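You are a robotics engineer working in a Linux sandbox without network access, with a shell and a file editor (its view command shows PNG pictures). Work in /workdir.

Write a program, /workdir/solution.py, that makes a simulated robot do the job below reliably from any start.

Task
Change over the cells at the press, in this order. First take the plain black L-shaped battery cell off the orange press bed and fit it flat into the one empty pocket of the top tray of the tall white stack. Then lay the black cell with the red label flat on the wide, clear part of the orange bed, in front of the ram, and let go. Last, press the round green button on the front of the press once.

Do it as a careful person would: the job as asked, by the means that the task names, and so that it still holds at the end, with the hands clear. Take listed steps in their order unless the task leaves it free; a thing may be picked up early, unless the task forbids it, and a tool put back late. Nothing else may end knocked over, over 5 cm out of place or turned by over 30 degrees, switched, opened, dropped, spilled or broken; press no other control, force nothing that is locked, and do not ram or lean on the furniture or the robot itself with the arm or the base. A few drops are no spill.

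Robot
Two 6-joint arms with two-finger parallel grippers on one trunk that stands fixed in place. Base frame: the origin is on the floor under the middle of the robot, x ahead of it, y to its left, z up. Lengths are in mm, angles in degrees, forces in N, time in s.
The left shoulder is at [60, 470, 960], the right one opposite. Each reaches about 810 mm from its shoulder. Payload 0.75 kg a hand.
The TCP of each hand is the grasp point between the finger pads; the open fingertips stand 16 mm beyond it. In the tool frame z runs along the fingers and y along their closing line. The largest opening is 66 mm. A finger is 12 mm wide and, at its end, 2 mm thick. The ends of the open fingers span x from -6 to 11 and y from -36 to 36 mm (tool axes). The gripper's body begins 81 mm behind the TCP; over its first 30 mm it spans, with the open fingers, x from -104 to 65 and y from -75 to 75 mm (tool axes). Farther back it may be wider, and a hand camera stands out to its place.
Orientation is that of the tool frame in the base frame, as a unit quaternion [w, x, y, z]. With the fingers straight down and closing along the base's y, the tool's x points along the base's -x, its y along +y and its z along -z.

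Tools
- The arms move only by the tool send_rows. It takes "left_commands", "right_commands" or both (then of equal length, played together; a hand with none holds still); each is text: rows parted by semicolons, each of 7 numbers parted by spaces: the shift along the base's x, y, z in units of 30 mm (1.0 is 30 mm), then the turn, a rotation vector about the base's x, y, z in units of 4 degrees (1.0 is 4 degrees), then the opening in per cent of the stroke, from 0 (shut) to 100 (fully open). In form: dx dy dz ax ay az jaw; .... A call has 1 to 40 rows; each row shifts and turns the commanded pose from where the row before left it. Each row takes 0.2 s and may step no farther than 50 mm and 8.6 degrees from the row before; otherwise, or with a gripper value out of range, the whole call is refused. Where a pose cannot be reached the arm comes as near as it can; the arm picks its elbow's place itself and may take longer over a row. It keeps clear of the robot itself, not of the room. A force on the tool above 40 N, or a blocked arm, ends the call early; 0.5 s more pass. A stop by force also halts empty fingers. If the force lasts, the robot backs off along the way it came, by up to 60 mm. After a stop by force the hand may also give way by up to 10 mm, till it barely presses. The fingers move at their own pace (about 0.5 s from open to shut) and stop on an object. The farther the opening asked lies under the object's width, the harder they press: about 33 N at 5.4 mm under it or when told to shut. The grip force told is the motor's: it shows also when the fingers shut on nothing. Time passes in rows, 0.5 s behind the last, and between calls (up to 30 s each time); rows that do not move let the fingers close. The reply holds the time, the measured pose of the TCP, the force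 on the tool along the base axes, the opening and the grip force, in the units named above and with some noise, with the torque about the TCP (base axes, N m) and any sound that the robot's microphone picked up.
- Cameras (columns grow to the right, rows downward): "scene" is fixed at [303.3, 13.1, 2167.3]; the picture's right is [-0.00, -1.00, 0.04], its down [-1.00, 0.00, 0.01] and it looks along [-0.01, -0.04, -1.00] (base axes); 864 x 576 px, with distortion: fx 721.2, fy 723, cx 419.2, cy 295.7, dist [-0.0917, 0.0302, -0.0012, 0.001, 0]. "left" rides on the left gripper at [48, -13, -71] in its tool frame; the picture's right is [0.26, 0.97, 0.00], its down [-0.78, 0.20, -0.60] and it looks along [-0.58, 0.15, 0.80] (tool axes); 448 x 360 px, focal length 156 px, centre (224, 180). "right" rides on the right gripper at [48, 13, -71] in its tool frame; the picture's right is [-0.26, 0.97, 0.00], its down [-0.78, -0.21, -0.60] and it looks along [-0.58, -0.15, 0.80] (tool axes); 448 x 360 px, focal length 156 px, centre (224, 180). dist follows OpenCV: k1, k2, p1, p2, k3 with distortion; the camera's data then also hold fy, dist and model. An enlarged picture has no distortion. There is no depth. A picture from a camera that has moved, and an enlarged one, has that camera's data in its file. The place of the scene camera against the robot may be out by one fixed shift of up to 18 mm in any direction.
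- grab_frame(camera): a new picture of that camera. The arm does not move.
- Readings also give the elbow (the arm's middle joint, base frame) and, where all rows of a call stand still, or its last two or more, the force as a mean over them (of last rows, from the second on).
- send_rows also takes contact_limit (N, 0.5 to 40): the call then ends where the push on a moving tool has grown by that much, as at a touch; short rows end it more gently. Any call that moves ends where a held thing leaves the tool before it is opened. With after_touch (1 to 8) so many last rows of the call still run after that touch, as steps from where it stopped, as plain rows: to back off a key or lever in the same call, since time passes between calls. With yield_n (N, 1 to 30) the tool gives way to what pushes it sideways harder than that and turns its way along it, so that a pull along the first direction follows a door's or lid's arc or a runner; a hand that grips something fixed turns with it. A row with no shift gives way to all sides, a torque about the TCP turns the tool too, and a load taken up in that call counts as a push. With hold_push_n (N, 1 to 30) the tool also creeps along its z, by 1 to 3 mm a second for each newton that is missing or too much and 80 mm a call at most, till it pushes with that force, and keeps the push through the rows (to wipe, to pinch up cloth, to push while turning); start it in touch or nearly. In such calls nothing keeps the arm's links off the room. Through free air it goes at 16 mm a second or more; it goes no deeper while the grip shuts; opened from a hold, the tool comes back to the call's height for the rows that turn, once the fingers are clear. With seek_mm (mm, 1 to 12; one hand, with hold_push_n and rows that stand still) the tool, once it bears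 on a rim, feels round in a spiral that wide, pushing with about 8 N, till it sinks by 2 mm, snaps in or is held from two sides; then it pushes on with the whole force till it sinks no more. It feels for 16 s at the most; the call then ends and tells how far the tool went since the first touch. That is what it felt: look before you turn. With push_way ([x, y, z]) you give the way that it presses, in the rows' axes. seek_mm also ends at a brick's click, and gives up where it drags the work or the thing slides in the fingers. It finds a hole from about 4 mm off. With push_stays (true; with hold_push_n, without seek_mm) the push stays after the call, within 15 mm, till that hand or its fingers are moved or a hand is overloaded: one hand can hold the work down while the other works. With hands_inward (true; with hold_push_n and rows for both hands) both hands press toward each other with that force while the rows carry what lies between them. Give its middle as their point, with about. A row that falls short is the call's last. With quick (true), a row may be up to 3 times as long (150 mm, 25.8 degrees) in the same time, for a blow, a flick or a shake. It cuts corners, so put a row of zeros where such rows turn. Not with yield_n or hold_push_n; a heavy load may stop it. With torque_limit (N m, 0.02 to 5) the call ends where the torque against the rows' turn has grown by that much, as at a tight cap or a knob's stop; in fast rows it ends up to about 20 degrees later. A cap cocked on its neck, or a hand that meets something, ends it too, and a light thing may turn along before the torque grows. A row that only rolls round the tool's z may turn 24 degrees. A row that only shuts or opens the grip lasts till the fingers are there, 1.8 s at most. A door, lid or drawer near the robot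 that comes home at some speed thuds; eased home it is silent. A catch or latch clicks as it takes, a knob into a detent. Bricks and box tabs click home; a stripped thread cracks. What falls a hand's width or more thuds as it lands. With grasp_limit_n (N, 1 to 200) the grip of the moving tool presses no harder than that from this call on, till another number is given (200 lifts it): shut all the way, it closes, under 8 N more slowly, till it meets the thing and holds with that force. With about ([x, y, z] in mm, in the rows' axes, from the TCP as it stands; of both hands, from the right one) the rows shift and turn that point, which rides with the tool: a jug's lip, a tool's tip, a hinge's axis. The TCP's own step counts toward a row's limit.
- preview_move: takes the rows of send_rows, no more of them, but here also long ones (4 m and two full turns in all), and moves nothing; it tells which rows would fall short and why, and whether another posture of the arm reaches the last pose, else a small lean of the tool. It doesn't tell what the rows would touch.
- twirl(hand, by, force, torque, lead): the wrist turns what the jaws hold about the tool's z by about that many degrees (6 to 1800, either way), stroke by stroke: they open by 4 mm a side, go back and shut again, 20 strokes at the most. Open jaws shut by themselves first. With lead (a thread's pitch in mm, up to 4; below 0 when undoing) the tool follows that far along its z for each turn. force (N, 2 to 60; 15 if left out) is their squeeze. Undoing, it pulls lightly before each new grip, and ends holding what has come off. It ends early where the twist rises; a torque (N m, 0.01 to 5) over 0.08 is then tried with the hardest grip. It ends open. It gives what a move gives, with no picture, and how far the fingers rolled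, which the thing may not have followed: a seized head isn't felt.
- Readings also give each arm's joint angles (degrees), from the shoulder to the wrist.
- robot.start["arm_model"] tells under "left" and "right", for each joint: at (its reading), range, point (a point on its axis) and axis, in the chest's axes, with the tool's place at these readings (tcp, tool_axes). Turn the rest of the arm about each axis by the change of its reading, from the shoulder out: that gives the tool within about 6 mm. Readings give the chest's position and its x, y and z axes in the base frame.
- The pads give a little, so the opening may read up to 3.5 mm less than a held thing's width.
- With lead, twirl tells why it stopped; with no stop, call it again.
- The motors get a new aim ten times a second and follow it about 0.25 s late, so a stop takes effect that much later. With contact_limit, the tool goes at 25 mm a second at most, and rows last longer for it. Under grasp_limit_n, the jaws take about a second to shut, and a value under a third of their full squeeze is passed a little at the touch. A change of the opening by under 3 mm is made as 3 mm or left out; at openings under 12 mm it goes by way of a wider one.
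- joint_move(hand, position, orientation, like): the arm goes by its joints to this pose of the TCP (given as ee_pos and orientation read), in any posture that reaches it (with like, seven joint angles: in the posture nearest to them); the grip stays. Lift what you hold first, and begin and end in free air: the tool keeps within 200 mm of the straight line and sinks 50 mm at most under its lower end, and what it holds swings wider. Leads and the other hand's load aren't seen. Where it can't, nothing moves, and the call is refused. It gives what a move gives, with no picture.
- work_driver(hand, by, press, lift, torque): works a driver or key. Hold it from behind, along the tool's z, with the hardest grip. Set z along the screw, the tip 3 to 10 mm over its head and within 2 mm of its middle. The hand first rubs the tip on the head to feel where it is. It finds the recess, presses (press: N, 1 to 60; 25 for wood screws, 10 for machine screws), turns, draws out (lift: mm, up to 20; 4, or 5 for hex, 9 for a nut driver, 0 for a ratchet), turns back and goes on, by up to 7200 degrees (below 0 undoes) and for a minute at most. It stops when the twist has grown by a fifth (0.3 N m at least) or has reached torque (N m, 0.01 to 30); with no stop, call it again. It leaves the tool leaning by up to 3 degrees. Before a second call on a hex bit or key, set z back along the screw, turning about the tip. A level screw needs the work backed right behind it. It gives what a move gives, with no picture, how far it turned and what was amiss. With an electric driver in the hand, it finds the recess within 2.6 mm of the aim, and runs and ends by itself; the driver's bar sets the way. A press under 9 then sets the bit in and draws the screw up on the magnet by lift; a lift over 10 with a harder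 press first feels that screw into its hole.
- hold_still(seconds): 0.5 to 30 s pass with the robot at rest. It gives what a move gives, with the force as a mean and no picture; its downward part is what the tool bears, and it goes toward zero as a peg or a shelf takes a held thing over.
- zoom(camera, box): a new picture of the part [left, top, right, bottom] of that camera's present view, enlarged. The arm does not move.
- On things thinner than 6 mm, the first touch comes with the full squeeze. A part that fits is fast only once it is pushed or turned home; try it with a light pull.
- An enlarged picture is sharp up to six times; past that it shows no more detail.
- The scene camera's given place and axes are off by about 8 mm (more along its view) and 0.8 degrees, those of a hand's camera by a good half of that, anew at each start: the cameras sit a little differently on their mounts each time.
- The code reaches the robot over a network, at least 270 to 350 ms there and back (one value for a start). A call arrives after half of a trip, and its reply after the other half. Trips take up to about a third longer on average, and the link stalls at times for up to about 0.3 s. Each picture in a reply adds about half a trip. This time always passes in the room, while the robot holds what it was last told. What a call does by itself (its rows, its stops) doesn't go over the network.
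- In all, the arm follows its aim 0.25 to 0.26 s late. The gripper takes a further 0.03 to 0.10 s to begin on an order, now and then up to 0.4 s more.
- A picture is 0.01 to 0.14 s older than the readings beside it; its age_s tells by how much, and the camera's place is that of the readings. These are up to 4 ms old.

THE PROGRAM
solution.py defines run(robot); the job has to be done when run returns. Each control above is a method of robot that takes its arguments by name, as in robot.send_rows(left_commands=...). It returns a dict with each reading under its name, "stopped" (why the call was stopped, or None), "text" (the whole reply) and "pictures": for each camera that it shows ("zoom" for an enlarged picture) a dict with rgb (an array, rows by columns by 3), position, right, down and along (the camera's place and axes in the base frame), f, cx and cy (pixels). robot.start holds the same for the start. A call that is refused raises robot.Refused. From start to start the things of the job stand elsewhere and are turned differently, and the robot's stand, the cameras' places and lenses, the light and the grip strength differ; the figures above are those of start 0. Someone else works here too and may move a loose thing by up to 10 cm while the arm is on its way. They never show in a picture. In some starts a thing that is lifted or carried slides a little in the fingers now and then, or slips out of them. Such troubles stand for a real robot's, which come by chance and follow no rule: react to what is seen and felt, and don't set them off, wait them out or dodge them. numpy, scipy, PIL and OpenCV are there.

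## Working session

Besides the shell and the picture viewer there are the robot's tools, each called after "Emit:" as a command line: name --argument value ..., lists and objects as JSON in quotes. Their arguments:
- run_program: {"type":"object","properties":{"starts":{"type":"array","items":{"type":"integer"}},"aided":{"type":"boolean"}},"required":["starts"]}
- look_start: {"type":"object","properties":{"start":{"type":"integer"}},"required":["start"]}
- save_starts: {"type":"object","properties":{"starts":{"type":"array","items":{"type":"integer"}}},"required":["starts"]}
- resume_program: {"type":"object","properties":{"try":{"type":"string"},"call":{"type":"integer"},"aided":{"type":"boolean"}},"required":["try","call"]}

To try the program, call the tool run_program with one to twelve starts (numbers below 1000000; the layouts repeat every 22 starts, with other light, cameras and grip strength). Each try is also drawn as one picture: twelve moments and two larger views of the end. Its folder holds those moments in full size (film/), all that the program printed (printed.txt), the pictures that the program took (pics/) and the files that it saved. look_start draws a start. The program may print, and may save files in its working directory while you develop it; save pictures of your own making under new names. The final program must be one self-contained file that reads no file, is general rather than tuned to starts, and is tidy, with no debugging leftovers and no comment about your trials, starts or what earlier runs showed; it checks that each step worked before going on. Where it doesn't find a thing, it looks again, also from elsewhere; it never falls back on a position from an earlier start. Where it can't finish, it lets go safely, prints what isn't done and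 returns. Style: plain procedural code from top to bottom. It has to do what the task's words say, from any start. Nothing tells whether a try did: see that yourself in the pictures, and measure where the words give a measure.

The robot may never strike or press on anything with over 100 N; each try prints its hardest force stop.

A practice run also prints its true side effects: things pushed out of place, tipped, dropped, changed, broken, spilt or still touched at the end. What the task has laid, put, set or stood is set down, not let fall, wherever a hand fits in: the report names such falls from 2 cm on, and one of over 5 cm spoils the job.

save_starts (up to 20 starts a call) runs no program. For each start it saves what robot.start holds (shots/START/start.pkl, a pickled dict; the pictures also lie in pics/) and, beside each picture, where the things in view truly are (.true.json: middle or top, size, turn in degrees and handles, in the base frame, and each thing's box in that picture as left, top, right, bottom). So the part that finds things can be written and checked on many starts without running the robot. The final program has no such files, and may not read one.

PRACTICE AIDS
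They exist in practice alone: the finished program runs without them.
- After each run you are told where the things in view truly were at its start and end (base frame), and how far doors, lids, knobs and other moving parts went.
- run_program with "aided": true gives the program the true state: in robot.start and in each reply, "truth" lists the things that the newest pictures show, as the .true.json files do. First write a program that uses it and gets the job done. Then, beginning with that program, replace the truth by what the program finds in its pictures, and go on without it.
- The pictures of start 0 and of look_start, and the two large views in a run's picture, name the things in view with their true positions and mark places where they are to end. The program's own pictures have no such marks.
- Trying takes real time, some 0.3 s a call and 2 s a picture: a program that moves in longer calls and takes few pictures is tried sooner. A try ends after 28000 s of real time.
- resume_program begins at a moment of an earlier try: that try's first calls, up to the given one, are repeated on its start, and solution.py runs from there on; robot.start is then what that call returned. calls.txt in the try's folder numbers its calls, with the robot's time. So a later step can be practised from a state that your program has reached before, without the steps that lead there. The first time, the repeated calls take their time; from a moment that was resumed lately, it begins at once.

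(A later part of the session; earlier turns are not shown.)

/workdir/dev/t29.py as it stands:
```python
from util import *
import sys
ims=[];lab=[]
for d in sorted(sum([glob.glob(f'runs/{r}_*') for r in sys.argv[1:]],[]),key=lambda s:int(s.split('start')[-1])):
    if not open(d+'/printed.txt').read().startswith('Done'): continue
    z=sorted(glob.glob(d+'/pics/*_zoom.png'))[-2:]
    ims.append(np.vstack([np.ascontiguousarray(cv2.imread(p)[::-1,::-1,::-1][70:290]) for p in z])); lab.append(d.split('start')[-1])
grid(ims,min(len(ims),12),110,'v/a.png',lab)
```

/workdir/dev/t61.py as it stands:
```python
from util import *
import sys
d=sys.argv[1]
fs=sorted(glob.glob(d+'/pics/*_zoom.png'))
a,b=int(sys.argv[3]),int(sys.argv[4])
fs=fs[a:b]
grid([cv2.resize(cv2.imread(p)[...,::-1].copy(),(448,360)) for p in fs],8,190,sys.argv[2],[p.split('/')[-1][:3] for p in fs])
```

View /workdir/v/a.png

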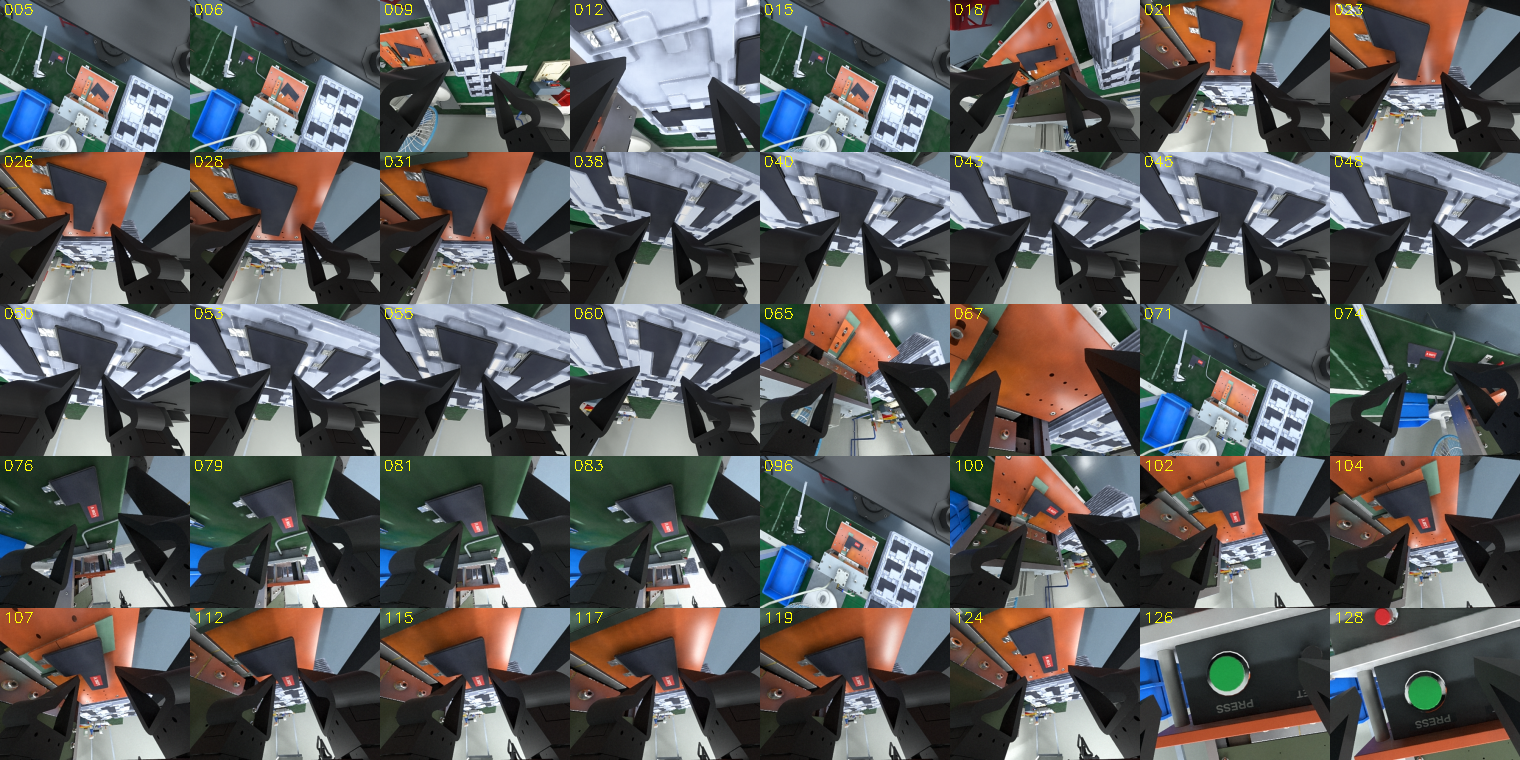

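View /workdir/v/b.png

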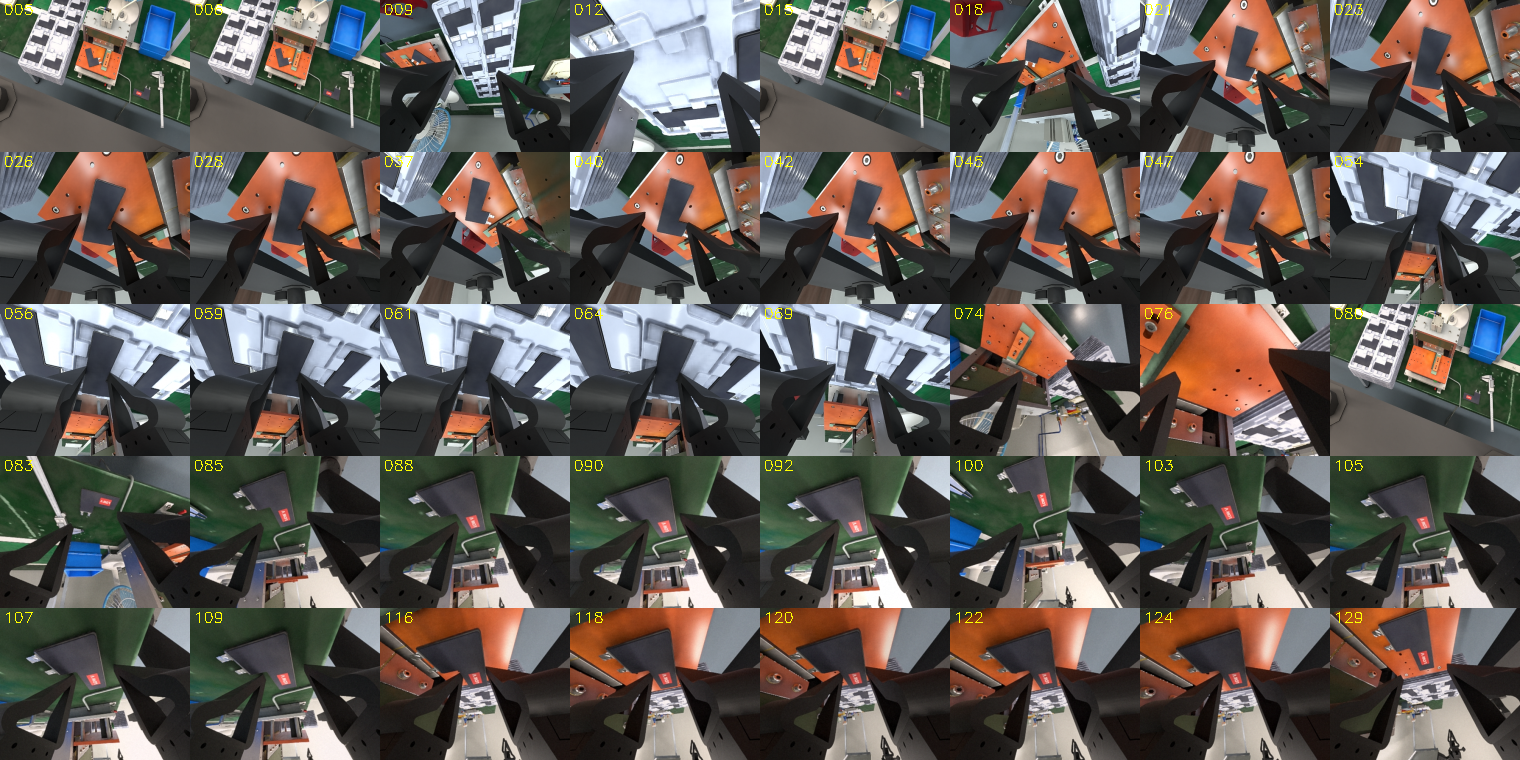

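```bash
cd /workdir; python3 dev/t61.py runs/081_start120 v/a.png 4 36; python3 dev/t61.py runs/081_start128 v/b.png 4 36; for s in 120 121 122 123 124 125 126 127 128 129 130 131; do echo -n "$s: "; awk '{printf "%s", substr($4,1,1)}' runs/081_start$s/calls.txt; echo; done
```

```text
120: sszzszszszszszszszszssssszszszszszszszssszsszszsszszszszszszsssszszszssszszsszszszszszssszsss
121: sszzszszszszszszszszsssszszszssszsszszsszszszszszszsssszszszssszszszszssszsss
122: sszzszszszszszszszszssssszszszssszsszszsszszszszszszsssszszszszssszszszszszszssszsss
123: sszzszszszszszszszszssssszszszszssszsszszsszszszszszszsssszszszssszszszszszssszsss
124: sszzszszszszszszszszszsssszszszszszszszszssszsszszsszszszszszszssssssssszsszszszszsssszszszszssszszszszszszssszsss
125: sszzszszszszszszszszsssszszszszszssszsszszsszszszszszszsssszszszssszszszszszssszsss
126: sszzszszszszszszszszssssszszszszszssszssszszsszszszszszszsssszszszssszszszszszssszsss
127: sszzszszszszszszszszsssszszszszszssszsszszsszszszszszszsssszszszssszszszszszssszsss
128: sszzszszszszszszszszsssssszszszszszsssszszszssszssszszsszszszszszszsssszszszssszszszszszssszsss
129: sszzszszszszszszszszsssssszszszszszsssszszszszszssszsszszsszszszszszszsssssszszszszszsssszszszszszssszszszszszssszsss
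130: sszzszszszszszszszszssssszszszssszsszszsszszszszszszsssszszszssszszszszszssszsss
131: sszzszszszszszszszszsssszszszssszsszszsszszszszszszszsssszszszssszszszszszszssszsss
```

View /workdir/v/a.png

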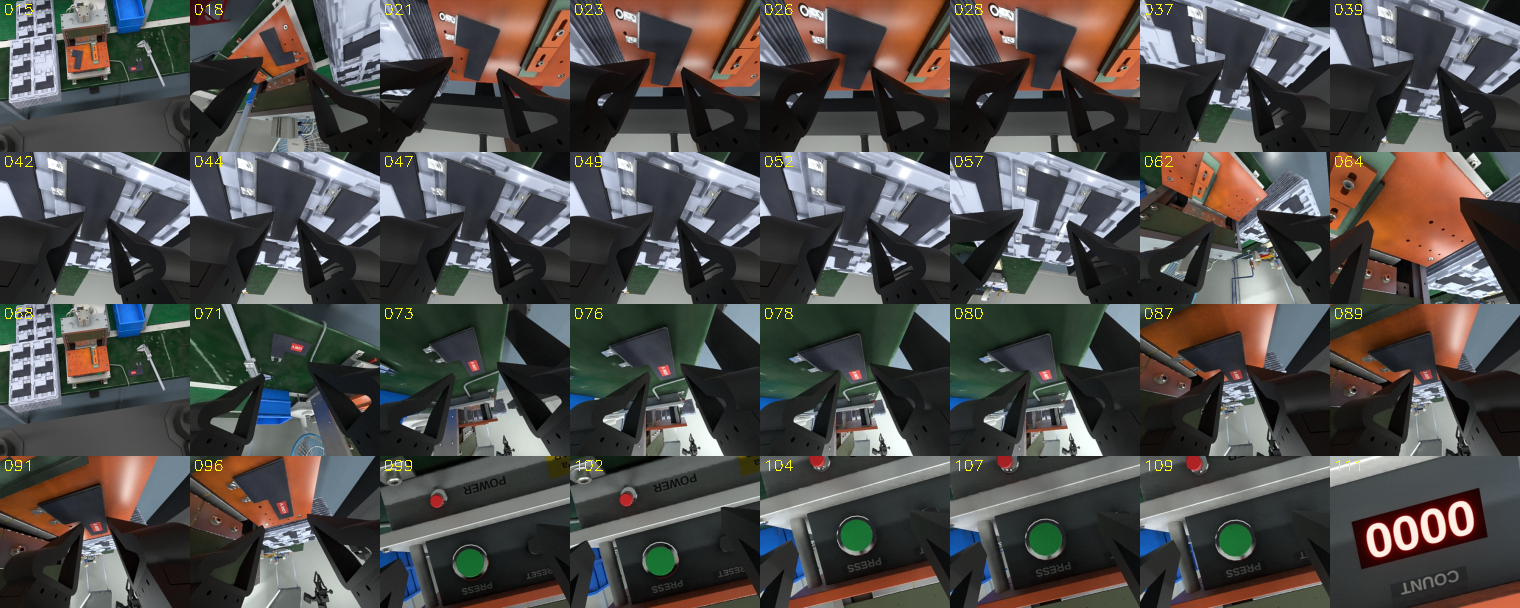

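View /workdir/v/b.png

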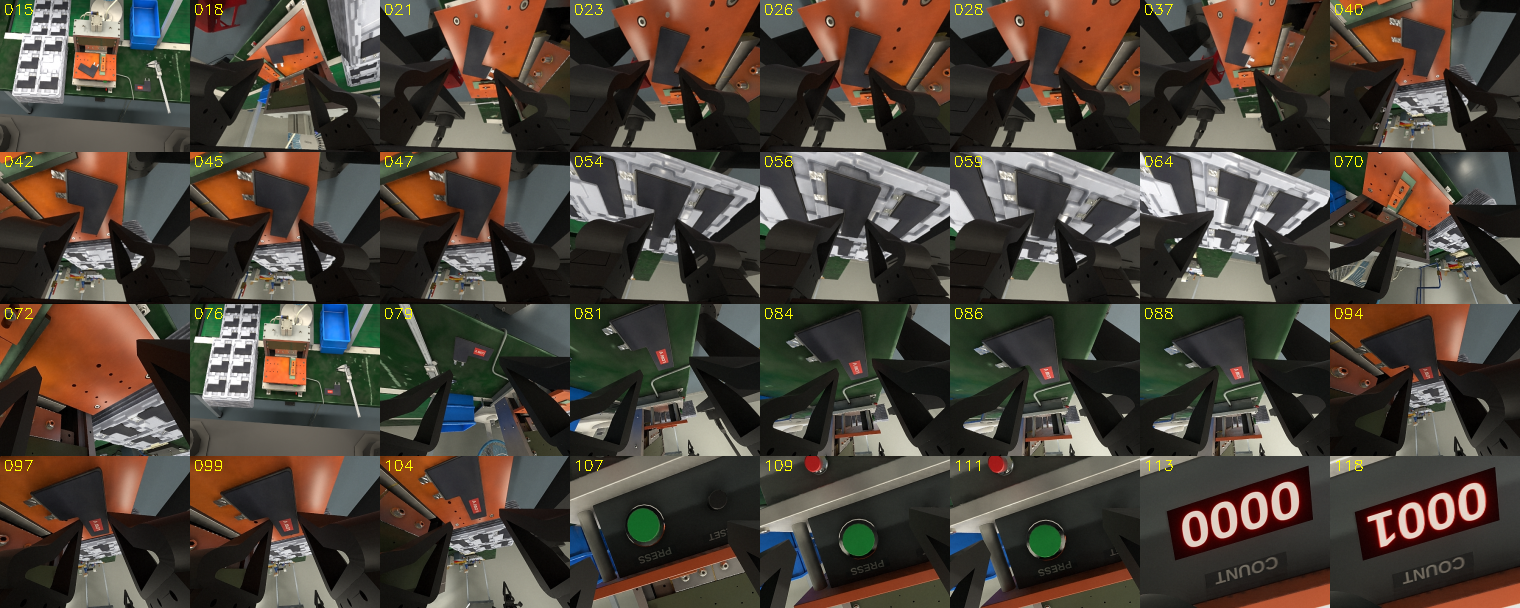

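Emit:
run_program --starts '[132,133,134,135,136,137,138,139,140,141]'

```text
start 132: the program ran to its end; ended at 196 s after 83 calls; force stops 0; side effects: none; picture: runs/082_start132/film.png
truly, at the start (base frame, mm): battery cell middle [430.0, 11.0, 877.0], turned -44.0 degrees; top tray middle right pocket top [429.0, 201.0, 860.0], turned -89.0 degrees; red-flagged battery cell middle [390.0, -340.0, 762.0], turned -90.0 degrees; orange press bed top [425.0, -2.0, 875.0], turned -90.0 degrees; green press button middle [368.0, -110.0, 836.0], slid to -0.0 (shut 0.0, open 3.0); press ram middle [529.0, -50.0, 931.0], slid to 0.0 (shut 0.0, open 10.0); press power switch middle [348.0, -120.0, 789.0], turned to 22.0 degrees (shut -22.0, open 22.0); cell tabs middle [478.0, 16.0, 878.0], turned to 18.0 degrees (shut 0.0, open 20.0); cell tabs middle [427.0, -371.0, 762.0], turned to -0.0 degrees (shut 0.0, open 20.0); gauge zero key middle [620.0, 900.0, 921.0], slid to -0.0 (shut 0.0, open 2.0); caliper thumb wheel middle [439.0, -434.0, 766.0], turned to 38.2 degrees (shut 0.0, open 360.0); digital caliper middle [393.0, -440.0, 763.0], turned -167.0 degrees; caliper slider middle [483.0, -436.0, 769.0], slid to 4.0 (shut 0.0, open 190.0); battery cell middle [426.0, 325.0, 862.0], turned -88.0 degrees; battery cell middle [327.0, 322.0, 862.0], turned -89.0 degrees; desk fan vanes middle [763.0, -105.0, 1075.0], turned to 0.0 degrees (shut 0.0, open 180.0)
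truly, at the end (base frame, mm): battery cell middle [428.0, 199.0, 862.0], turned -89.0 degrees; top tray middle right pocket top [430.0, 199.0, 860.0], turned -89.0 degrees; red-flagged battery cell middle [423.0, -2.0, 877.0], turned -90.0 degrees; orange press bed top [425.0, -2.0, 875.0], turned -90.0 degrees; green press button middle [368.0, -110.0, 836.0], slid to -0.0 (shut 0.0, open 3.0); battery cell middle [327.0, 321.0, 862.0], turned -88.0 degrees; battery cell middle [426.0, 324.0, 862.0], turned -89.0 degrees; cell tabs middle [365.0, 292.0, 863.0], turned to 17.4 degrees (shut 0.0, open 20.0); digital caliper middle [393.0, -440.0, 763.0], turned -167.0 degrees; caliper thumb wheel middle [439.0, -434.0, 766.0], turned to 38.2 degrees (shut 0.0, open 360.0); cell tabs middle [464.0, 294.0, 863.0], turned to 17.4 degrees (shut 0.0, open 20.0); battery cell middle [525.0, 326.0, 862.0], turned -89.0 degrees; caliper slider middle [483.0, -436.0, 769.0], slid to 4.0 (shut 0.0, open 190.0); cell tray middle [427.0, 261.0, 861.0], turned -89.0 degrees; cell tray middle [428.0, 262.0, 852.0], turned -88.0 degrees; cell tray middle [426.0, 262.0, 842.0], turned -88.0 degrees
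truly, parts that move: green press button slides from 0 (shut) to 3 (open) mm: -0 at the start, -0 to -0 on the way, -0 at the end; press ram slides from 0 (shut) to 10 (open) mm: 0 at the start, 0 to 0 on the way, 0 at the end; press power switch turns from -22 (shut) to 22 (open) degrees: 22 at the start, 22 to 22 on the way, 22 at the end; cell tabs turns from 0 (shut) to 20 (open) degrees: 18 at the start, 18 to 18 on the way, 18 at the end; cell tabs turns from 0 (shut) to 20 (open) degrees: -0 at the start, -0 to -0 on the way, -0 at the end; gauge zero key slides from 0 (shut) to 2 (open) mm: -0 at the start, -0 to -0 on the way, -0 at the end; caliper thumb wheel turns from 0 (shut) to 360 (open) degrees: 38.2 at the start, 38.2 to 38.2 on the way, 38.2 at the end; caliper slider slides from 0 (shut) to 190 (open) mm: 4 at the start, 4 to 4 on the way, 4 at the end
Done.

start 133: the program ran to its end; ended at 245 s after 110 calls; force stops 0; side effects: none; picture: runs/082_start133/film.png
truly, at the start (base frame, mm): battery cell middle [433.0, 13.0, 877.0], turned -1.0 degrees; top tray middle right pocket top [429.0, 201.0, 860.0], turned -89.0 degrees; red-flagged battery cell middle [390.0, -340.0, 762.0], turned -90.0 degrees; orange press bed top [425.0, -2.0, 875.0], turned -90.0 degrees; green press button middle [368.0, -110.0, 836.0], slid to -0.0 (shut 0.0, open 3.0); battery cell middle [330.0, 199.0, 862.0], turned -89.0 degrees; cell tabs middle [368.0, 169.0, 863.0], turned to 12.7 degrees (shut 0.0, open 20.0); cell tabs middle [364.0, 293.0, 863.0], turned to 17.4 degrees (shut 0.0, open 20.0); battery cell middle [327.0, 322.0, 862.0], turned -89.0 degrees; cell tray middle [426.0, 263.0, 861.0], turned -89.0 degrees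; press ram middle [529.0, -50.0, 931.0], slid to 0.0 (shut 0.0, open 10.0); cell tray middle [426.0, 263.0, 852.0], turned -89.0 degrees; cell tray middle [426.0, 263.0, 842.0], turned -89.0 degrees; cell tray middle [426.0, 263.0, 833.0], turned -89.0 degrees; battery cell middle [528.0, 203.0, 862.0], turned -89.0 degrees; press power switch middle [348.0, -120.0, 789.0], turned to 22.0 degrees (shut -22.0, open 22.0)
truly, at the end (base frame, mm): battery cell middle [427.0, 200.0, 862.0], turned -89.0 degrees; top tray middle right pocket top [429.0, 201.0, 860.0], turned -89.0 degrees; red-flagged battery cell middle [424.0, -3.0, 877.0], turned -90.0 degrees; orange press bed top [425.0, -2.0, 875.0], turned -90.0 degrees; green press button middle [368.0, -110.0, 836.0], slid to -0.0 (shut 0.0, open 3.0); battery cell middle [326.0, 323.0, 862.0], turned -89.0 degrees; digital caliper middle [393.0, -440.0, 763.0], turned -167.0 degrees; battery cell middle [425.0, 325.0, 862.0], turned -89.0 degrees; caliper thumb wheel middle [439.0, -434.0, 766.0], turned to 38.2 degrees (shut 0.0, open 360.0); cell tabs middle [364.0, 293.0, 863.0], turned to 17.4 degrees (shut 0.0, open 20.0); caliper slider middle [483.0, -436.0, 769.0], slid to 4.0 (shut 0.0, open 190.0); cell tabs middle [463.0, 295.0, 863.0], turned to 17.4 degrees (shut 0.0, open 20.0); battery cell middle [524.0, 326.0, 862.0], turned -89.0 degrees; cell tray middle [426.0, 263.0, 861.0], turned -89.0 degrees; cell tray middle [427.0, 262.0, 852.0], turned -88.0 degrees; cell tray middle [426.0, 263.0, 842.0], turned -89.0 degrees
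truly, parts that move: green press button slides from 0 (shut) to 3 (open) mm: -0 at the start, -0 to -0 on the way, -0 at the end; cell tabs turns from 0 (shut) to 20 (open) degrees: 12.7 at the start, 12.7 to 12.7 on the way, 12.7 at the end; cell tabs turns from 0 (shut) to 20 (open) degrees: 17.4 at the start, 17.4 to 17.4 on the way, 17.4 at the end; press ram slides from 0 (shut) to 10 (open) mm: 0 at the start, 0 to 0 on the way, 0 at the end; press power switch turns from -22 (shut) to 22 (open) degrees: 22 at the start, 22 to 22 on the way, 22 at the end; cell tabs turns from 0 (shut) to 20 (open) degrees: 17.4 at the start, 17.4 to 17.4 on the way, 17.4 at the end; caliper slider slides from 0 (shut) to 190 (open) mm: 4 at the start, 4 to 4 on the way, 4 at the end; cell tabs turns from 0 (shut) to 20 (open) degrees: -0 at the start, -0 to -0 on the way, -0 at the end
Done.

start 134: the program ran to its end; ended at 206 s after 84 calls; force stops 0; side effects: none; picture: runs/082_start134/film.png
truly, at the start (base frame, mm): battery cell middle [411.0, 37.0, 877.0], turned 0.0 degrees; top tray middle right pocket top [429.0, 251.0, 860.0], turned -89.0 degrees; red-flagged battery cell middle [390.0, -290.0, 762.0], turned -90.0 degrees; orange press bed top [425.0, 48.0, 875.0], turned -90.0 degrees; green press button middle [368.0, -60.0, 836.0], slid to -0.0 (shut 0.0, open 3.0); press ram middle [529.0, 0.0, 931.0], slid to 0.0 (shut 0.0, open 10.0); press power switch middle [348.0, -70.0, 789.0], turned to 22.0 degrees (shut -22.0, open 22.0); cell tabs middle [442.0, 74.0, 878.0], turned to 18.0 degrees (shut 0.0, open 20.0); battery cell middle [330.0, 249.0, 862.0], turned -89.0 degrees; cell tabs middle [364.0, 343.0, 863.0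], turned to 17.4 degrees (shut 0.0, open 20.0); cell tray middle [426.0, 313.0, 861.0], turned -89.0 degrees; battery cell middle [327.0, 372.0, 862.0], turned -89.0 degrees; cell tabs middle [427.0, -321.0, 762.0], turned to -0.0 degrees (shut 0.0, open 20.0); cell tray middle [426.0, 313.0, 852.0], turned -89.0 degrees; cell tray middle [426.0, 313.0, 842.0], turned -89.0 degrees; battery cell middle [528.0, 253.0, 862.0], turned -89.0 degrees
truly, at the end (base frame, mm): battery cell middle [430.0, 251.0, 862.0], turned -88.0 degrees; top tray middle right pocket top [431.0, 251.0, 860.0], turned -88.0 degrees; red-flagged battery cell middle [426.0, 47.0, 877.0], turned -90.0 degrees; orange press bed top [425.0, 48.0, 875.0], turned -90.0 degrees; green press button middle [368.0, -60.0, 836.0], slid to -0.0 (shut 0.0, open 3.0); battery cell middle [328.0, 372.0, 862.0], turned -88.0 degrees; battery cell middle [426.0, 375.0, 862.0], turned -88.0 degrees; cell tabs middle [365.0, 342.0, 863.0], turned to 17.4 degrees (shut 0.0, open 20.0); cell tabs middle [464.0, 345.0, 863.0], turned to 17.3 degrees (shut 0.0, open 20.0); cell tray middle [428.0, 313.0, 861.0], turned -88.0 degrees; cell tray middle [427.0, 312.0, 852.0], turned -88.0 degrees; battery cell middle [525.0, 377.0, 862.0], turned -88.0 degrees; cell tray middle [426.0, 313.0, 842.0], turned -89.0 degrees; cell tray middle [426.0, 313.0, 833.0], turned -89.0 degrees; cell tray middle [426.0, 313.0, 823.0], turned -89.0 degrees; digital caliper middle [393.0, -390.0, 763.0], turned -167.0 degrees
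truly, parts that move: green press button slides from 0 (shut) to 3 (open) mm: -0 at the start, -0 to -0 on the way, -0 at the end; press ram slides from 0 (shut) to 10 (open) mm: 0 at the start, 0 to 0 on the way, 0 at the end; press power switch turns from -22 (shut) to 22 (open) degrees: 22 at the start, 22 to 22 on the way, 22 at the end; cell tabs turns from 0 (shut) to 20 (open) degrees: 18 at the start, 18 to 18 on the way, 18 at the end; cell tabs turns from 0 (shut) to 20 (open) degrees: 17.4 at the start, 17.4 to 17.4 on the way, 17.4 at the end; cell tabs turns from 0 (shut) to 20 (open) degrees: -0 at the start, -0 to -0 on the way, -0 at the end; cell tabs turns from 0 (shut) to 20 (open) degrees: 17.4 at the start, 17.4 to 17.4 on the way, 17.4 at the end; cell tabs turns from 0 (shut) to 20 (open) degrees: 12.7 at the start, 12.7 to 12.7 on the way, 12.7 at the end
Done.

start 135: the program ran to its end; ended at 275 s after 114 calls; force stops 0; side effects: none; picture: runs/082_start135/film.png
truly, at the start (base frame, mm): battery cell middle [422.0, 44.0, 877.0], turned -15.0 degrees; top tray middle right pocket top [429.0, 251.0, 860.0], turned -89.0 degrees; red-flagged battery cell middle [390.0, -290.0, 762.0], turned -90.0 degrees; orange press bed top [425.0, 48.0, 875.0], turned -90.0 degrees; green press button middle [368.0, -60.0, 836.0], slid to -0.0 (shut 0.0, open 3.0); cell tabs middle [368.0, 219.0, 863.0], turned to 12.7 degrees (shut 0.0, open 20.0); cell tabs middle [461.0, 72.0, 878.0], turned to 18.0 degrees (shut 0.0, open 20.0); battery cell middle [330.0, 249.0, 862.0], turned -89.0 degrees; press ram middle [529.0, 0.0, 931.0], slid to 0.0 (shut 0.0, open 10.0); press power switch middle [348.0, -70.0, 789.0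], turned to 22.0 degrees (shut -22.0, open 22.0); cell tray middle [426.0, 313.0, 861.0], turned -89.0 degrees; cell tabs middle [364.0, 343.0, 863.0], turned to 17.4 degrees (shut 0.0, open 20.0); battery cell middle [528.0, 253.0, 862.0], turned -89.0 degrees; cell tray middle [426.0, 313.0, 852.0], turned -89.0 degrees; cell tray middle [426.0, 313.0, 842.0], turned -89.0 degrees; cell tray middle [426.0, 313.0, 833.0], turned -89.0 degrees
truly, at the end (base frame, mm): battery cell middle [428.0, 253.0, 862.0], turned -89.0 degrees; top tray middle right pocket top [430.0, 251.0, 860.0], turned -89.0 degrees; red-flagged battery cell middle [426.0, 48.0, 877.0], turned -90.0 degrees; orange press bed top [425.0, 48.0, 875.0], turned -90.0 degrees; green press button middle [368.0, -60.0, 836.0], slid to -0.0 (shut 0.0, open 3.0); battery cell middle [327.0, 372.0, 862.0], turned -89.0 degrees; battery cell middle [426.0, 375.0, 862.0], turned -88.0 degrees; cell tabs middle [365.0, 342.0, 863.0], turned to 17.4 degrees (shut 0.0, open 20.0); cell tabs middle [464.0, 345.0, 863.0], turned to 17.3 degrees (shut 0.0, open 20.0); battery cell middle [525.0, 377.0, 862.0], turned -89.0 degrees; cell tray middle [427.0, 313.0, 861.0], turned -89.0 degrees; cell tray middle [428.0, 312.0, 852.0], turned -88.0 degrees; cell tray middle [427.0, 313.0, 842.0], turned -88.0 degrees; cell tray middle [426.0, 313.0, 833.0], turned -89.0 degrees; cell tray middle [426.0, 313.0, 823.0], turned -89.0 degrees; digital caliper middle [393.0, -390.0, 763.0], turned -167.0 degrees
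truly, parts that move: green press button slides from 0 (shut) to 3 (open) mm: -0 at the start, -0 to -0 on the way, -0 at the end; cell tabs turns from 0 (shut) to 20 (open) degrees: 12.7 at the start, 12.7 to 12.7 on the way, 12.7 at the end; cell tabs turns from 0 (shut) to 20 (open) degrees: 18 at the start, 18 to 18 on the way, 18 at the end; press ram slides from 0 (shut) to 10 (open) mm: 0 at the start, 0 to 0 on the way, 0 at the end; press power switch turns from -22 (shut) to 22 (open) degrees: 22 at the start, 22 to 22 on the way, 22 at the end; cell tabs turns from 0 (shut) to 20 (open) degrees: 17.4 at the start, 17.4 to 17.4 on the way, 17.4 at the end; cell tabs turns from 0 (shut) to 20 (open) degrees: -0 at the start, -0 to -0 on the way, -0 at the end; cell tabs turns from 0 (shut) to 20 (open) degrees: 17.4 at the start, 17.4 to 17.4 on the way, 17.4 at the end
Done.

start 136: the program ran to its end; ended at 198 s after 81 calls; force stops 0; side effects: none; picture: runs/082_start136/film.png
truly, at the start (base frame, mm): battery cell middle [424.0, 65.0, 877.0], turned -49.0 degrees; top tray middle right pocket top [429.0, 251.0, 860.0], turned -89.0 degrees; red-flagged battery cell middle [390.0, -290.0, 762.0], turned -90.0 degrees; orange press bed top [425.0, 48.0, 875.0], turned -90.0 degrees; green press button middle [368.0, -60.0, 836.0], slid to -0.0 (shut 0.0, open 3.0); cell tabs middle [368.0, 219.0, 863.0], turned to 12.7 degrees (shut 0.0, open 20.0); cell tabs middle [472.0, 66.0, 878.0], turned to 18.0 degrees (shut 0.0, open 20.0); battery cell middle [330.0, 249.0, 862.0], turned -89.0 degrees; press ram middle [529.0, 0.0, 931.0], slid to 0.0 (shut 0.0, open 10.0); press power switch middle [348.0, -70.0, 789.0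], turned to 22.0 degrees (shut -22.0, open 22.0); cell tray middle [426.0, 313.0, 861.0], turned -89.0 degrees; battery cell middle [528.0, 253.0, 862.0], turned -89.0 degrees; cell tabs middle [364.0, 343.0, 863.0], turned to 17.4 degrees (shut 0.0, open 20.0); cell tray middle [426.0, 313.0, 852.0], turned -89.0 degrees; cell tray middle [426.0, 313.0, 842.0], turned -89.0 degrees; cell tray middle [426.0, 313.0, 833.0], turned -89.0 degrees
truly, at the end (base frame, mm): battery cell middle [430.0, 251.0, 862.0], turned -89.0 degrees; top tray middle right pocket top [432.0, 250.0, 860.0], turned -89.0 degrees; red-flagged battery cell middle [425.0, 48.0, 877.0], turned -90.0 degrees; orange press bed top [425.0, 48.0, 875.0], turned -90.0 degrees; green press button middle [368.0, -60.0, 836.0], slid to -0.0 (shut 0.0, open 3.0); battery cell middle [329.0, 372.0, 862.0], turned -88.0 degrees; battery cell middle [428.0, 375.0, 862.0], turned -88.0 degrees; cell tabs middle [366.0, 342.0, 863.0], turned to 17.4 degrees (shut 0.0, open 20.0); cell tabs middle [465.0, 345.0, 863.0], turned to 17.3 degrees (shut 0.0, open 20.0); cell tray middle [429.0, 312.0, 861.0], turned -89.0 degrees; battery cell middle [526.0, 377.0, 862.0], turned -89.0 degrees; cell tray middle [428.0, 312.0, 852.0], turned -88.0 degrees; cell tray middle [427.0, 313.0, 842.0], turned -88.0 degrees; cell tray middle [426.0, 312.0, 833.0], turned -89.0 degrees; cell tray middle [426.0, 313.0, 823.0], turned -89.0 degrees; cell tray middle [426.0, 313.0, 814.0], turned -89.0 degrees
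truly, parts that move: green press button slides from 0 (shut) to 3 (open) mm: -0 at the start, -0 to -0 on the way, -0 at the end; cell tabs turns from 0 (shut) to 20 (open) degrees: 12.7 at the start, 12.7 to 12.7 on the way, 12.7 at the end; cell tabs turns from 0 (shut) to 20 (open) degrees: 18 at the start, 18 to 18 on the way, 18 at the end; press ram slides from 0 (shut) to 10 (open) mm: 0 at the start, 0 to 0 on the way, 0 at the end; press power switch turns from -22 (shut) to 22 (open) degrees: 22 at the start, 22 to 22 on the way, 22 at the end; cell tabs turns from 0 (shut) to 20 (open) degrees: 17.4 at the start, 17.4 to 17.4 on the way, 17.4 at the end; cell tabs turns from 0 (shut) to 20 (open) degrees: 17.4 at the start, 17.4 to 17.4 on the way, 17.4 at the end; cell tabs turns from 0 (shut) to 20 (open) degrees: 16.5 at the start, 16.5 to 16.5 on the way, 16.5 at the end
Done.

start 137: the program ran to its end; ended at 109 s after 37 calls; force stops 0; side effects: cell work on the floor; cell work was dropped, not set down; picture: runs/082_start137/film.png
truly, at the start (base frame, mm): battery cell middle [431.0, 56.0, 877.0], turned -85.0 degrees; top tray middle right pocket top [429.0, 251.0, 860.0], turned -89.0 degrees; red-flagged battery cell middle [391.0, -263.0, 762.0], turned -179.0 degrees; orange press bed top [425.0, 48.0, 875.0], turned -90.0 degrees; green press button middle [368.0, -60.0, 836.0], slid to -0.0 (shut 0.0, open 3.0); cell tabs middle [368.0, 219.0, 863.0], turned to 12.7 degrees (shut 0.0, open 20.0); battery cell middle [330.0, 249.0, 862.0], turned -89.0 degrees; press power switch middle [348.0, -70.0, 789.0], turned to 22.0 degrees (shut -22.0, open 22.0); cell tabs middle [471.0, 29.0, 878.0], turned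 to 18.0 degrees (shut 0.0, open 20.0); press ram middle [529.0, 0.0, 931.0], slid to 0.0 (shut 0.0, open 10.0); cell tabs middle [364.0, 343.0, 863.0], turned to 17.4 degrees (shut 0.0, open 20.0); cell tray middle [426.0, 313.0, 861.0], turned -89.0 degrees; battery cell middle [327.0, 373.0, 862.0], turned -88.0 degrees; cell tray middle [426.0, 313.0, 852.0], turned -89.0 degrees; cell tray middle [426.0, 313.0, 842.0], turned -89.0 degrees; battery cell middle [527.0, 253.0, 862.0], turned -89.0 degrees
truly, at the end (base frame, mm): battery cell middle [299.0, 9.0, 2.0], turned 15.0 degrees; top tray middle right pocket top [429.0, 251.0, 860.0], turned -89.0 degrees; red-flagged battery cell middle [391.0, -263.0, 762.0], turned -179.0 degrees; orange press bed top [425.0, 48.0, 875.0], turned -90.0 degrees; green press button middle [368.0, -60.0, 836.0], slid to -0.0 (shut 0.0, open 3.0); battery cell middle [327.0, 373.0, 862.0], turned -88.0 degrees; battery cell middle [425.0, 375.0, 862.0], turned -88.0 degrees; cell tabs middle [364.0, 343.0, 863.0], turned to 17.4 degrees (shut 0.0, open 20.0); cell tabs middle [463.0, 345.0, 863.0], turned to 17.4 degrees (shut 0.0, open 20.0); battery cell middle [524.0, 377.0, 862.0], turned -89.0 degrees; cell tray middle [426.0, 313.0, 861.0], turned -89.0 degrees; cell tray middle [426.0, 313.0, 852.0], turned -89.0 degrees; cell tray middle [426.0, 313.0, 842.0], turned -89.0 degrees; cell tray middle [426.0, 313.0, 833.0], turned -89.0 degrees; digital caliper middle [393.0, -389.0, 763.0], turned -167.0 degrees; cell tray middle [426.0, 313.0, 823.0], turned -89.0 degrees
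truly, parts that move: green press button slides from 0 (shut) to 3 (open) mm: -0 at the start, -0 to -0 on the way, -0 at the end; cell tabs turns from 0 (shut) to 20 (open) degrees: 12.7 at the start, 12.7 to 12.7 on the way, 12.7 at the end; press power switch turns from -22 (shut) to 22 (open) degrees: 22 at the start, 22 to 22 on the way, 22 at the end; cell tabs turns from 0 (shut) to 20 (open) degrees: 18 at the start, 18 to 18 on the way, 18 at the end; press ram slides from 0 (shut) to 10 (open) mm: 0 at the start, 0 to 0 on the way, 0 at the end; cell tabs turns from 0 (shut) to 20 (open) degrees: 17.4 at the start, 17.4 to 17.4 on the way, 17.4 at the end; cell tabs turns from 0 (shut) to 20 (open) degrees: 17.4 at the start, 17.4 to 17.4 on the way, 17.4 at the end; cell tabs turns from 0 (shut) to 20 (open) degrees: 16.5 at the start, 16.5 to 16.5 on the way, 16.5 at the end
Not done: all three steps, as the plain cell could not be brought into its pocket.

start 138: the program ran to its end; ended at 193 s after 79 calls; force stops 0; side effects: none; picture: runs/082_start138/film.png
truly, at the start (base frame, mm): battery cell middle [413.0, 42.0, 877.0], turned -116.0 degrees; top tray middle right pocket top [429.0, 251.0, 860.0], turned -89.0 degrees; red-flagged battery cell middle [390.0, -290.0, 762.0], turned -90.0 degrees; orange press bed top [425.0, 48.0, 875.0], turned -90.0 degrees; green press button middle [368.0, -60.0, 836.0], slid to -0.0 (shut 0.0, open 3.0); battery cell middle [330.0, 249.0, 862.0], turned -89.0 degrees; cell tabs middle [368.0, 219.0, 863.0], turned to 12.7 degrees (shut 0.0, open 20.0); cell tabs middle [433.0, -2.0, 878.0], turned to 18.0 degrees (shut 0.0, open 20.0); press power switch middle [348.0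, -70.0, 789.0], turned to 22.0 degrees (shut -22.0, open 22.0); press ram middle [529.0, 0.0, 931.0], slid to 0.0 (shut 0.0, open 10.0); cell tabs middle [364.0, 343.0, 863.0], turned to 17.4 degrees (shut 0.0, open 20.0); battery cell middle [327.0, 372.0, 862.0], turned -89.0 degrees; cell tray middle [426.0, 313.0, 861.0], turned -89.0 degrees; cell tray middle [426.0, 313.0, 852.0], turned -89.0 degrees; cell tabs middle [427.0, -321.0, 762.0], turned to -0.0 degrees (shut 0.0, open 20.0); cell tray middle [426.0, 313.0, 842.0], turned -89.0 degrees
truly, at the end (base frame, mm): battery cell middle [428.0, 251.0, 862.0], turned -89.0 degrees; top tray middle right pocket top [430.0, 251.0, 860.0], turned -89.0 degrees; red-flagged battery cell middle [424.0, 45.0, 877.0], turned -90.0 degrees; orange press bed top [425.0, 48.0, 875.0], turned -90.0 degrees; green press button middle [368.0, -60.0, 836.0], slid to -0.0 (shut 0.0, open 3.0); battery cell middle [327.0, 373.0, 862.0], turned -89.0 degrees; battery cell middle [427.0, 375.0, 862.0], turned -88.0 degrees; cell tabs middle [365.0, 343.0, 863.0], turned to 17.4 degrees (shut 0.0, open 20.0); cell tabs middle [465.0, 345.0, 863.0], turned to 17.3 degrees (shut 0.0, open 20.0); cell tray middle [428.0, 312.0, 861.0], turned -89.0 degrees; cell tray middle [427.0, 312.0, 852.0], turned -88.0 degrees; battery cell middle [528.0, 378.0, 862.0], turned -89.0 degrees; cell tray middle [426.0, 313.0, 842.0], turned -89.0 degrees; cell tray middle [426.0, 313.0, 833.0], turned -89.0 degrees; cell tray middle [426.0, 313.0, 823.0], turned -89.0 degrees; cell tray middle [426.0, 313.0, 814.0], turned -89.0 degrees
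truly, parts that move: green press button slides from 0 (shut) to 3 (open) mm: -0 at the start, -0 to -0 on the way, -0 at the end; cell tabs turns from 0 (shut) to 20 (open) degrees: 12.7 at the start, 12.7 to 12.7 on the way, 12.7 at the end; cell tabs turns from 0 (shut) to 20 (open) degrees: 18 at the start, 18 to 18 on the way, 18 at the end; press power switch turns from -22 (shut) to 22 (open) degrees: 22 at the start, 22 to 22 on the way, 22 at the end; press ram slides from 0 (shut) to 10 (open) mm: 0 at the start, 0 to 0 on the way, 0 at the end; cell tabs turns from 0 (shut) to 20 (open) degrees: 17.4 at the start, 17.4 to 17.4 on the way, 17.4 at the end; cell tabs turns from 0 (shut) to 20 (open) degrees: -0 at the start, -0 to -0 on the way, -0 at the end; cell tabs turns from 0 (shut) to 20 (open) degrees: 17.4 at the start, 17.4 to 17.4 on the way, 17.4 at the end
Done.

start 139: the program ran to its end; ended at 192 s after 79 calls; force stops 0; side effects: none; picture: runs/082_start139/film.png
truly, at the start (base frame, mm): battery cell middle [418.0, 12.0, 877.0], turned -95.0 degrees; top tray middle right pocket top [429.0, 201.0, 860.0], turned -89.0 degrees; red-flagged battery cell middle [390.0, -340.0, 762.0], turned -90.0 degrees; orange press bed top [425.0, -2.0, 875.0], turned -90.0 degrees; green press button middle [368.0, -110.0, 836.0], slid to -0.0 (shut 0.0, open 3.0); battery cell middle [330.0, 199.0, 862.0], turned -89.0 degrees; cell tabs middle [368.0, 169.0, 863.0], turned to 12.7 degrees (shut 0.0, open 20.0); press ram middle [529.0, -50.0, 931.0], slid to 0.0 (shut 0.0, open 10.0); cell tabs middle [452.0, -22.0, 878.0], turned to 18.0 degrees (shut 0.0, open 20.0); press power switch middle [348.0, -120.0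, 789.0], turned to 22.0 degrees (shut -22.0, open 22.0); cell tabs middle [364.0, 293.0, 863.0], turned to 17.4 degrees (shut 0.0, open 20.0); cell tray middle [426.0, 263.0, 861.0], turned -89.0 degrees; battery cell middle [327.0, 322.0, 862.0], turned -89.0 degrees; cell tray middle [426.0, 263.0, 852.0], turned -89.0 degrees; cell tray middle [426.0, 263.0, 842.0], turned -89.0 degrees; cell tray middle [426.0, 263.0, 833.0], turned -89.0 degrees
truly, at the end (base frame, mm): battery cell middle [428.0, 200.0, 862.0], turned -89.0 degrees; top tray middle right pocket top [430.0, 201.0, 860.0], turned -89.0 degrees; red-flagged battery cell middle [423.0, -3.0, 877.0], turned -90.0 degrees; orange press bed top [425.0, -2.0, 875.0], turned -90.0 degrees; green press button middle [368.0, -110.0, 836.0], slid to -0.0 (shut 0.0, open 3.0); battery cell middle [327.0, 323.0, 862.0], turned -89.0 degrees; battery cell middle [426.0, 325.0, 862.0], turned -89.0 degrees; cell tabs middle [365.0, 293.0, 863.0], turned to 17.4 degrees (shut 0.0, open 20.0); digital caliper middle [393.0, -440.0, 763.0], turned -167.0 degrees; caliper thumb wheel middle [439.0, -434.0, 766.0], turned to 38.2 degrees (shut 0.0, open 360.0); cell tabs middle [464.0, 295.0, 863.0], turned to 17.4 degrees (shut 0.0, open 20.0); cell tray middle [427.0, 263.0, 861.0], turned -89.0 degrees; battery cell middle [525.0, 327.0, 862.0], turned -89.0 degrees; caliper slider middle [483.0, -436.0, 769.0], slid to 4.0 (shut 0.0, open 190.0); cell tray middle [427.0, 263.0, 852.0], turned -88.0 degrees; cell tray middle [426.0, 263.0, 842.0], turned -89.0 degrees
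truly, parts that move: green press button slides from 0 (shut) to 3 (open) mm: -0 at the start, -0 to -0 on the way, -0 at the end; cell tabs turns from 0 (shut) to 20 (open) degrees: 12.7 at the start, 12.7 to 12.7 on the way, 12.7 at the end; press ram slides from 0 (shut) to 10 (open) mm: 0 at the start, 0 to 0 on the way, 0 at the end; cell tabs turns from 0 (shut) to 20 (open) degrees: 18 at the start, 18 to 18 on the way, 18 at the end; press power switch turns from -22 (shut) to 22 (open) degrees: 22 at the start, 22 to 22 on the way, 22 at the end; cell tabs turns from 0 (shut) to 20 (open) degrees: 17.4 at the start, 17.4 to 17.4 on the way, 17.4 at the end; cell tabs turns from 0 (shut) to 20 (open) degrees: 17.4 at the start, 17.4 to 17.4 on the way, 17.4 at the end; caliper slider slides from 0 (shut) to 190 (open) mm: 4 at the start, 4 to 4 on the way, 4 at the end
Done.

start 140: the program ran to its end; ended at 288 s after 118 calls; force stops 0; side effects: none; picture: runs/082_start140/film.png
truly, at the start (base frame, mm): battery cell middle [435.0, 43.0, 877.0], turned 144.0 degrees; top tray middle right pocket top [429.0, 251.0, 860.0], turned -89.0 degrees; red-flagged battery cell middle [390.0, -290.0, 762.0], turned -90.0 degrees; orange press bed top [425.0, 48.0, 875.0], turned -90.0 degrees; green press button middle [368.0, -60.0, 836.0], slid to -0.0 (shut 0.0, open 3.0); cell tabs middle [388.0, 31.0, 878.0], turned to 18.0 degrees (shut 0.0, open 20.0); battery cell middle [330.0, 249.0, 862.0], turned -89.0 degrees; cell tabs middle [368.0, 219.0, 863.0], turned to 12.7 degrees (shut 0.0, open 20.0); press ram middle [529.0, 0.0, 931.0], slid to 0.0 (shut 0.0, open 10.0); press power switch middle [348.0, -70.0, 789.0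], turned to 22.0 degrees (shut -22.0, open 22.0); cell tabs middle [427.0, -321.0, 762.0], turned to -0.0 degrees (shut 0.0, open 20.0); caliper thumb wheel middle [439.0, -384.0, 766.0], turned to 38.2 degrees (shut 0.0, open 360.0); digital caliper middle [393.0, -390.0, 763.0], turned -167.0 degrees; caliper slider middle [483.0, -386.0, 769.0], slid to 4.0 (shut 0.0, open 190.0); battery cell middle [327.0, 372.0, 862.0], turned -89.0 degrees; cell tray middle [426.0, 313.0, 861.0], turned -89.0 degrees
truly, at the end (base frame, mm): battery cell middle [431.0, 250.0, 862.0], turned -89.0 degrees; top tray middle right pocket top [433.0, 249.0, 860.0], turned -88.0 degrees; red-flagged battery cell middle [424.0, 48.0, 877.0], turned -90.0 degrees; orange press bed top [425.0, 48.0, 875.0], turned -90.0 degrees; green press button middle [368.0, -60.0, 836.0], slid to -0.0 (shut 0.0, open 3.0); battery cell middle [329.0, 371.0, 862.0], turned -88.0 degrees; battery cell middle [428.0, 373.0, 862.0], turned -89.0 degrees; cell tabs middle [367.0, 341.0, 863.0], turned to 17.3 degrees (shut 0.0, open 20.0); cell tabs middle [466.0, 344.0, 863.0], turned to 17.3 degrees (shut 0.0, open 20.0); cell tray middle [430.0, 311.0, 861.0], turned -88.0 degrees; battery cell middle [527.0, 376.0, 862.0], turned -88.0 degrees; cell tray middle [430.0, 311.0, 852.0], turned -88.0 degrees; cell tray middle [429.0, 312.0, 842.0], turned -88.0 degrees; digital caliper middle [393.0, -390.0, 763.0], turned -167.0 degrees; cell tray middle [428.0, 312.0, 833.0], turned -88.0 degrees; cell tray middle [427.0, 313.0, 823.0], turned -88.0 degrees
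truly, parts that move: green press button slides from 0 (shut) to 3 (open) mm: -0 at the start, -0 to -0 on the way, -0 at the end; cell tabs turns from 0 (shut) to 20 (open) degrees: 18 at the start, 18 to 18 on the way, 18 at the end; cell tabs turns from 0 (shut) to 20 (open) degrees: 12.7 at the start, 12.7 to 12.7 on the way, 12.7 at the end; press ram slides from 0 (shut) to 10 (open) mm: 0 at the start, 0 to 0 on the way, 0 at the end; press power switch turns from -22 (shut) to 22 (open) degrees: 22 at the start, 22 to 22 on the way, 22 at the end; cell tabs turns from 0 (shut) to 20 (open) degrees: -0 at the start, -0 to -0 on the way, -0 at the end; caliper thumb wheel turns from 0 (shut) to 360 (open) degrees: 38.2 at the start, 38.2 to 38.2 on the way, 38.2 at the end; caliper slider slides from 0 (shut) to 190 (open) mm: 4 at the start, 4 to 4 on the way, 4 at the end
Done.

start 141: the program ran to its end; ended at 100 s after 35 calls; force stops 0; side effects: none; picture: runs/082_start141/film.png
truly, at the start (base frame, mm): battery cell middle [447.0, 58.0, 877.0], turned -135.0 degrees; top tray middle right pocket top [429.0, 251.0, 860.0], turned -89.0 degrees; red-flagged battery cell middle [390.0, -290.0, 762.0], turned -90.0 degrees; orange press bed top [425.0, 48.0, 875.0], turned -90.0 degrees; green press button middle [368.0, -60.0, 836.0], slid to -0.0 (shut 0.0, open 3.0); cell tabs middle [451.0, 10.0, 878.0], turned to 18.0 degrees (shut 0.0, open 20.0); press power switch middle [348.0, -70.0, 789.0], turned to 22.0 degrees (shut -22.0, open 22.0); press ram middle [529.0, 0.0, 931.0], slid to 0.0 (shut 0.0, open 10.0); digital caliper middle [393.0, -390.0, 763.0], turned -167.0 degrees; caliper slider middle [483.0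, -386.0, 769.0], slid to 4.0 (shut 0.0, open 190.0); battery cell middle [327.0, 372.0, 862.0], turned -89.0 degrees; battery cell middle [426.0, 375.0, 862.0], turned -88.0 degrees; cell tabs middle [368.0, 219.0, 863.0], turned to 12.7 degrees (shut 0.0, open 20.0); cell tabs middle [364.0, 343.0, 863.0], turned to 17.4 degrees (shut 0.0, open 20.0); battery cell middle [330.0, 249.0, 862.0], turned -89.0 degrees; cell tabs middle [463.0, 345.0, 863.0], turned to 17.4 degrees (shut 0.0, open 20.0)
truly, at the end (base frame, mm): battery cell middle [400.0, 141.0, 801.0], turned 77.0 degrees; top tray middle right pocket top [429.0, 251.0, 860.0], turned -89.0 degrees; red-flagged battery cell middle [390.0, -290.0, 762.0], turned -90.0 degrees; orange press bed top [425.0, 48.0, 875.0], turned -90.0 degrees; battery cell middle [327.0, 372.0, 862.0], turned -89.0 degrees; battery cell middle [426.0, 375.0, 862.0], turned -88.0 degrees; cell tabs middle [364.0, 343.0, 863.0], turned to 17.4 degrees (shut 0.0, open 20.0); cell tabs middle [463.0, 345.0, 863.0], turned to 17.4 degrees (shut 0.0, open 20.0); cell tray middle [426.0, 313.0, 861.0], turned -89.0 degrees; battery cell middle [525.0, 377.0, 862.0], turned -89.0 degrees; cell tray middle [426.0, 313.0, 852.0], turned -89.0 degrees; cell tray middle [426.0, 313.0, 842.0], turned -89.0 degrees; digital caliper middle [393.0, -390.0, 763.0], turned -167.0 degrees; cell tray middle [426.0, 313.0, 833.0], turned -89.0 degrees; cell tray middle [426.0, 313.0, 823.0], turned -89.0 degrees; caliper thumb wheel middle [439.0, -384.0, 766.0], turned to 38.2 degrees (shut 0.0, open 360.0)
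truly, parts that move: green press button slides from 0 (shut) to 3 (open) mm: -0 at the start, -0 to -0 on the way, -0 at the end; cell tabs turns from 0 (shut) to 20 (open) degrees: 18 at the start, 18 to 18 on the way, 18 at the end; press power switch turns from -22 (shut) to 22 (open) degrees: 22 at the start, 22 to 22 on the way, 22 at the end; press ram slides from 0 (shut) to 10 (open) mm: 0 at the start, 0 to 0 on the way, 0 at the end; caliper slider slides from 0 (shut) to 190 (open) mm: 4 at the start, 4 to 4 on the way, 4 at the end; cell tabs turns from 0 (shut) to 20 (open) degrees: 12.7 at the start, 12.7 to 12.7 on the way, 12.7 at the end; cell tabs turns from 0 (shut) to 20 (open) degrees: 17.4 at the start, 17.4 to 17.4 on the way, 17.4 at the end; cell tabs turns from 0 (shut) to 20 (open) degrees: 17.4 at the start, 17.4 to 17.4 on the way, 17.4 at the end
Not done: all three steps, as the plain cell could not be brought into its pocket.
```

```bash
cd /workdir; python3 dev/t29.py 082; for s in $(seq 132 141); do echo -n "$s: "; awk '{printf "%s", substr($4,1,1)}' runs/082_start$s/calls.txt; echo; done
```

```text
132: sszzszszszsszszszszszsssszszszszssszsszszszszszszszszsssszszszssszszszszszszssszsss
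133: sszzszszszsszszssssszszszszszsssszszszszssszsszszszszszszszszsssssszszszszszsssszszszszszssszszszszszszssszsss
134: sszzszszszszszszszszssssszszszszszssszsszszsszszszszszszsssszszszssszszszszszssszsss
135: sszzszszszszszszszszssssszszszszszssszsszszsszszszszszszssssssssszszszssssszszszszszsssszszszszssszszszszszssszsss
136: sszzszszszszszszszszsssszszszssszsszszsszszszszszszsssszszszszssszszszszszssszsss
137: sszzszszszszszszszszszsssssssszzsszss
138: sszzszszszszszszszszszsssszszszssszsszszsszszszszszszsssszszszssszszszszssszsss
139: sszzszszszsszszszszszsssszszszssszsszszszszszszszszsssszszszssszszszszszssszsss
140: sszzszszszszszszszszsssssssszszszszszsssszszszszssszsszszsszszszszszszssssssssszszszszszszsssszszszssszszszszszssszsss
141: sszzszszszszszszszszsssssssszzszszs
```

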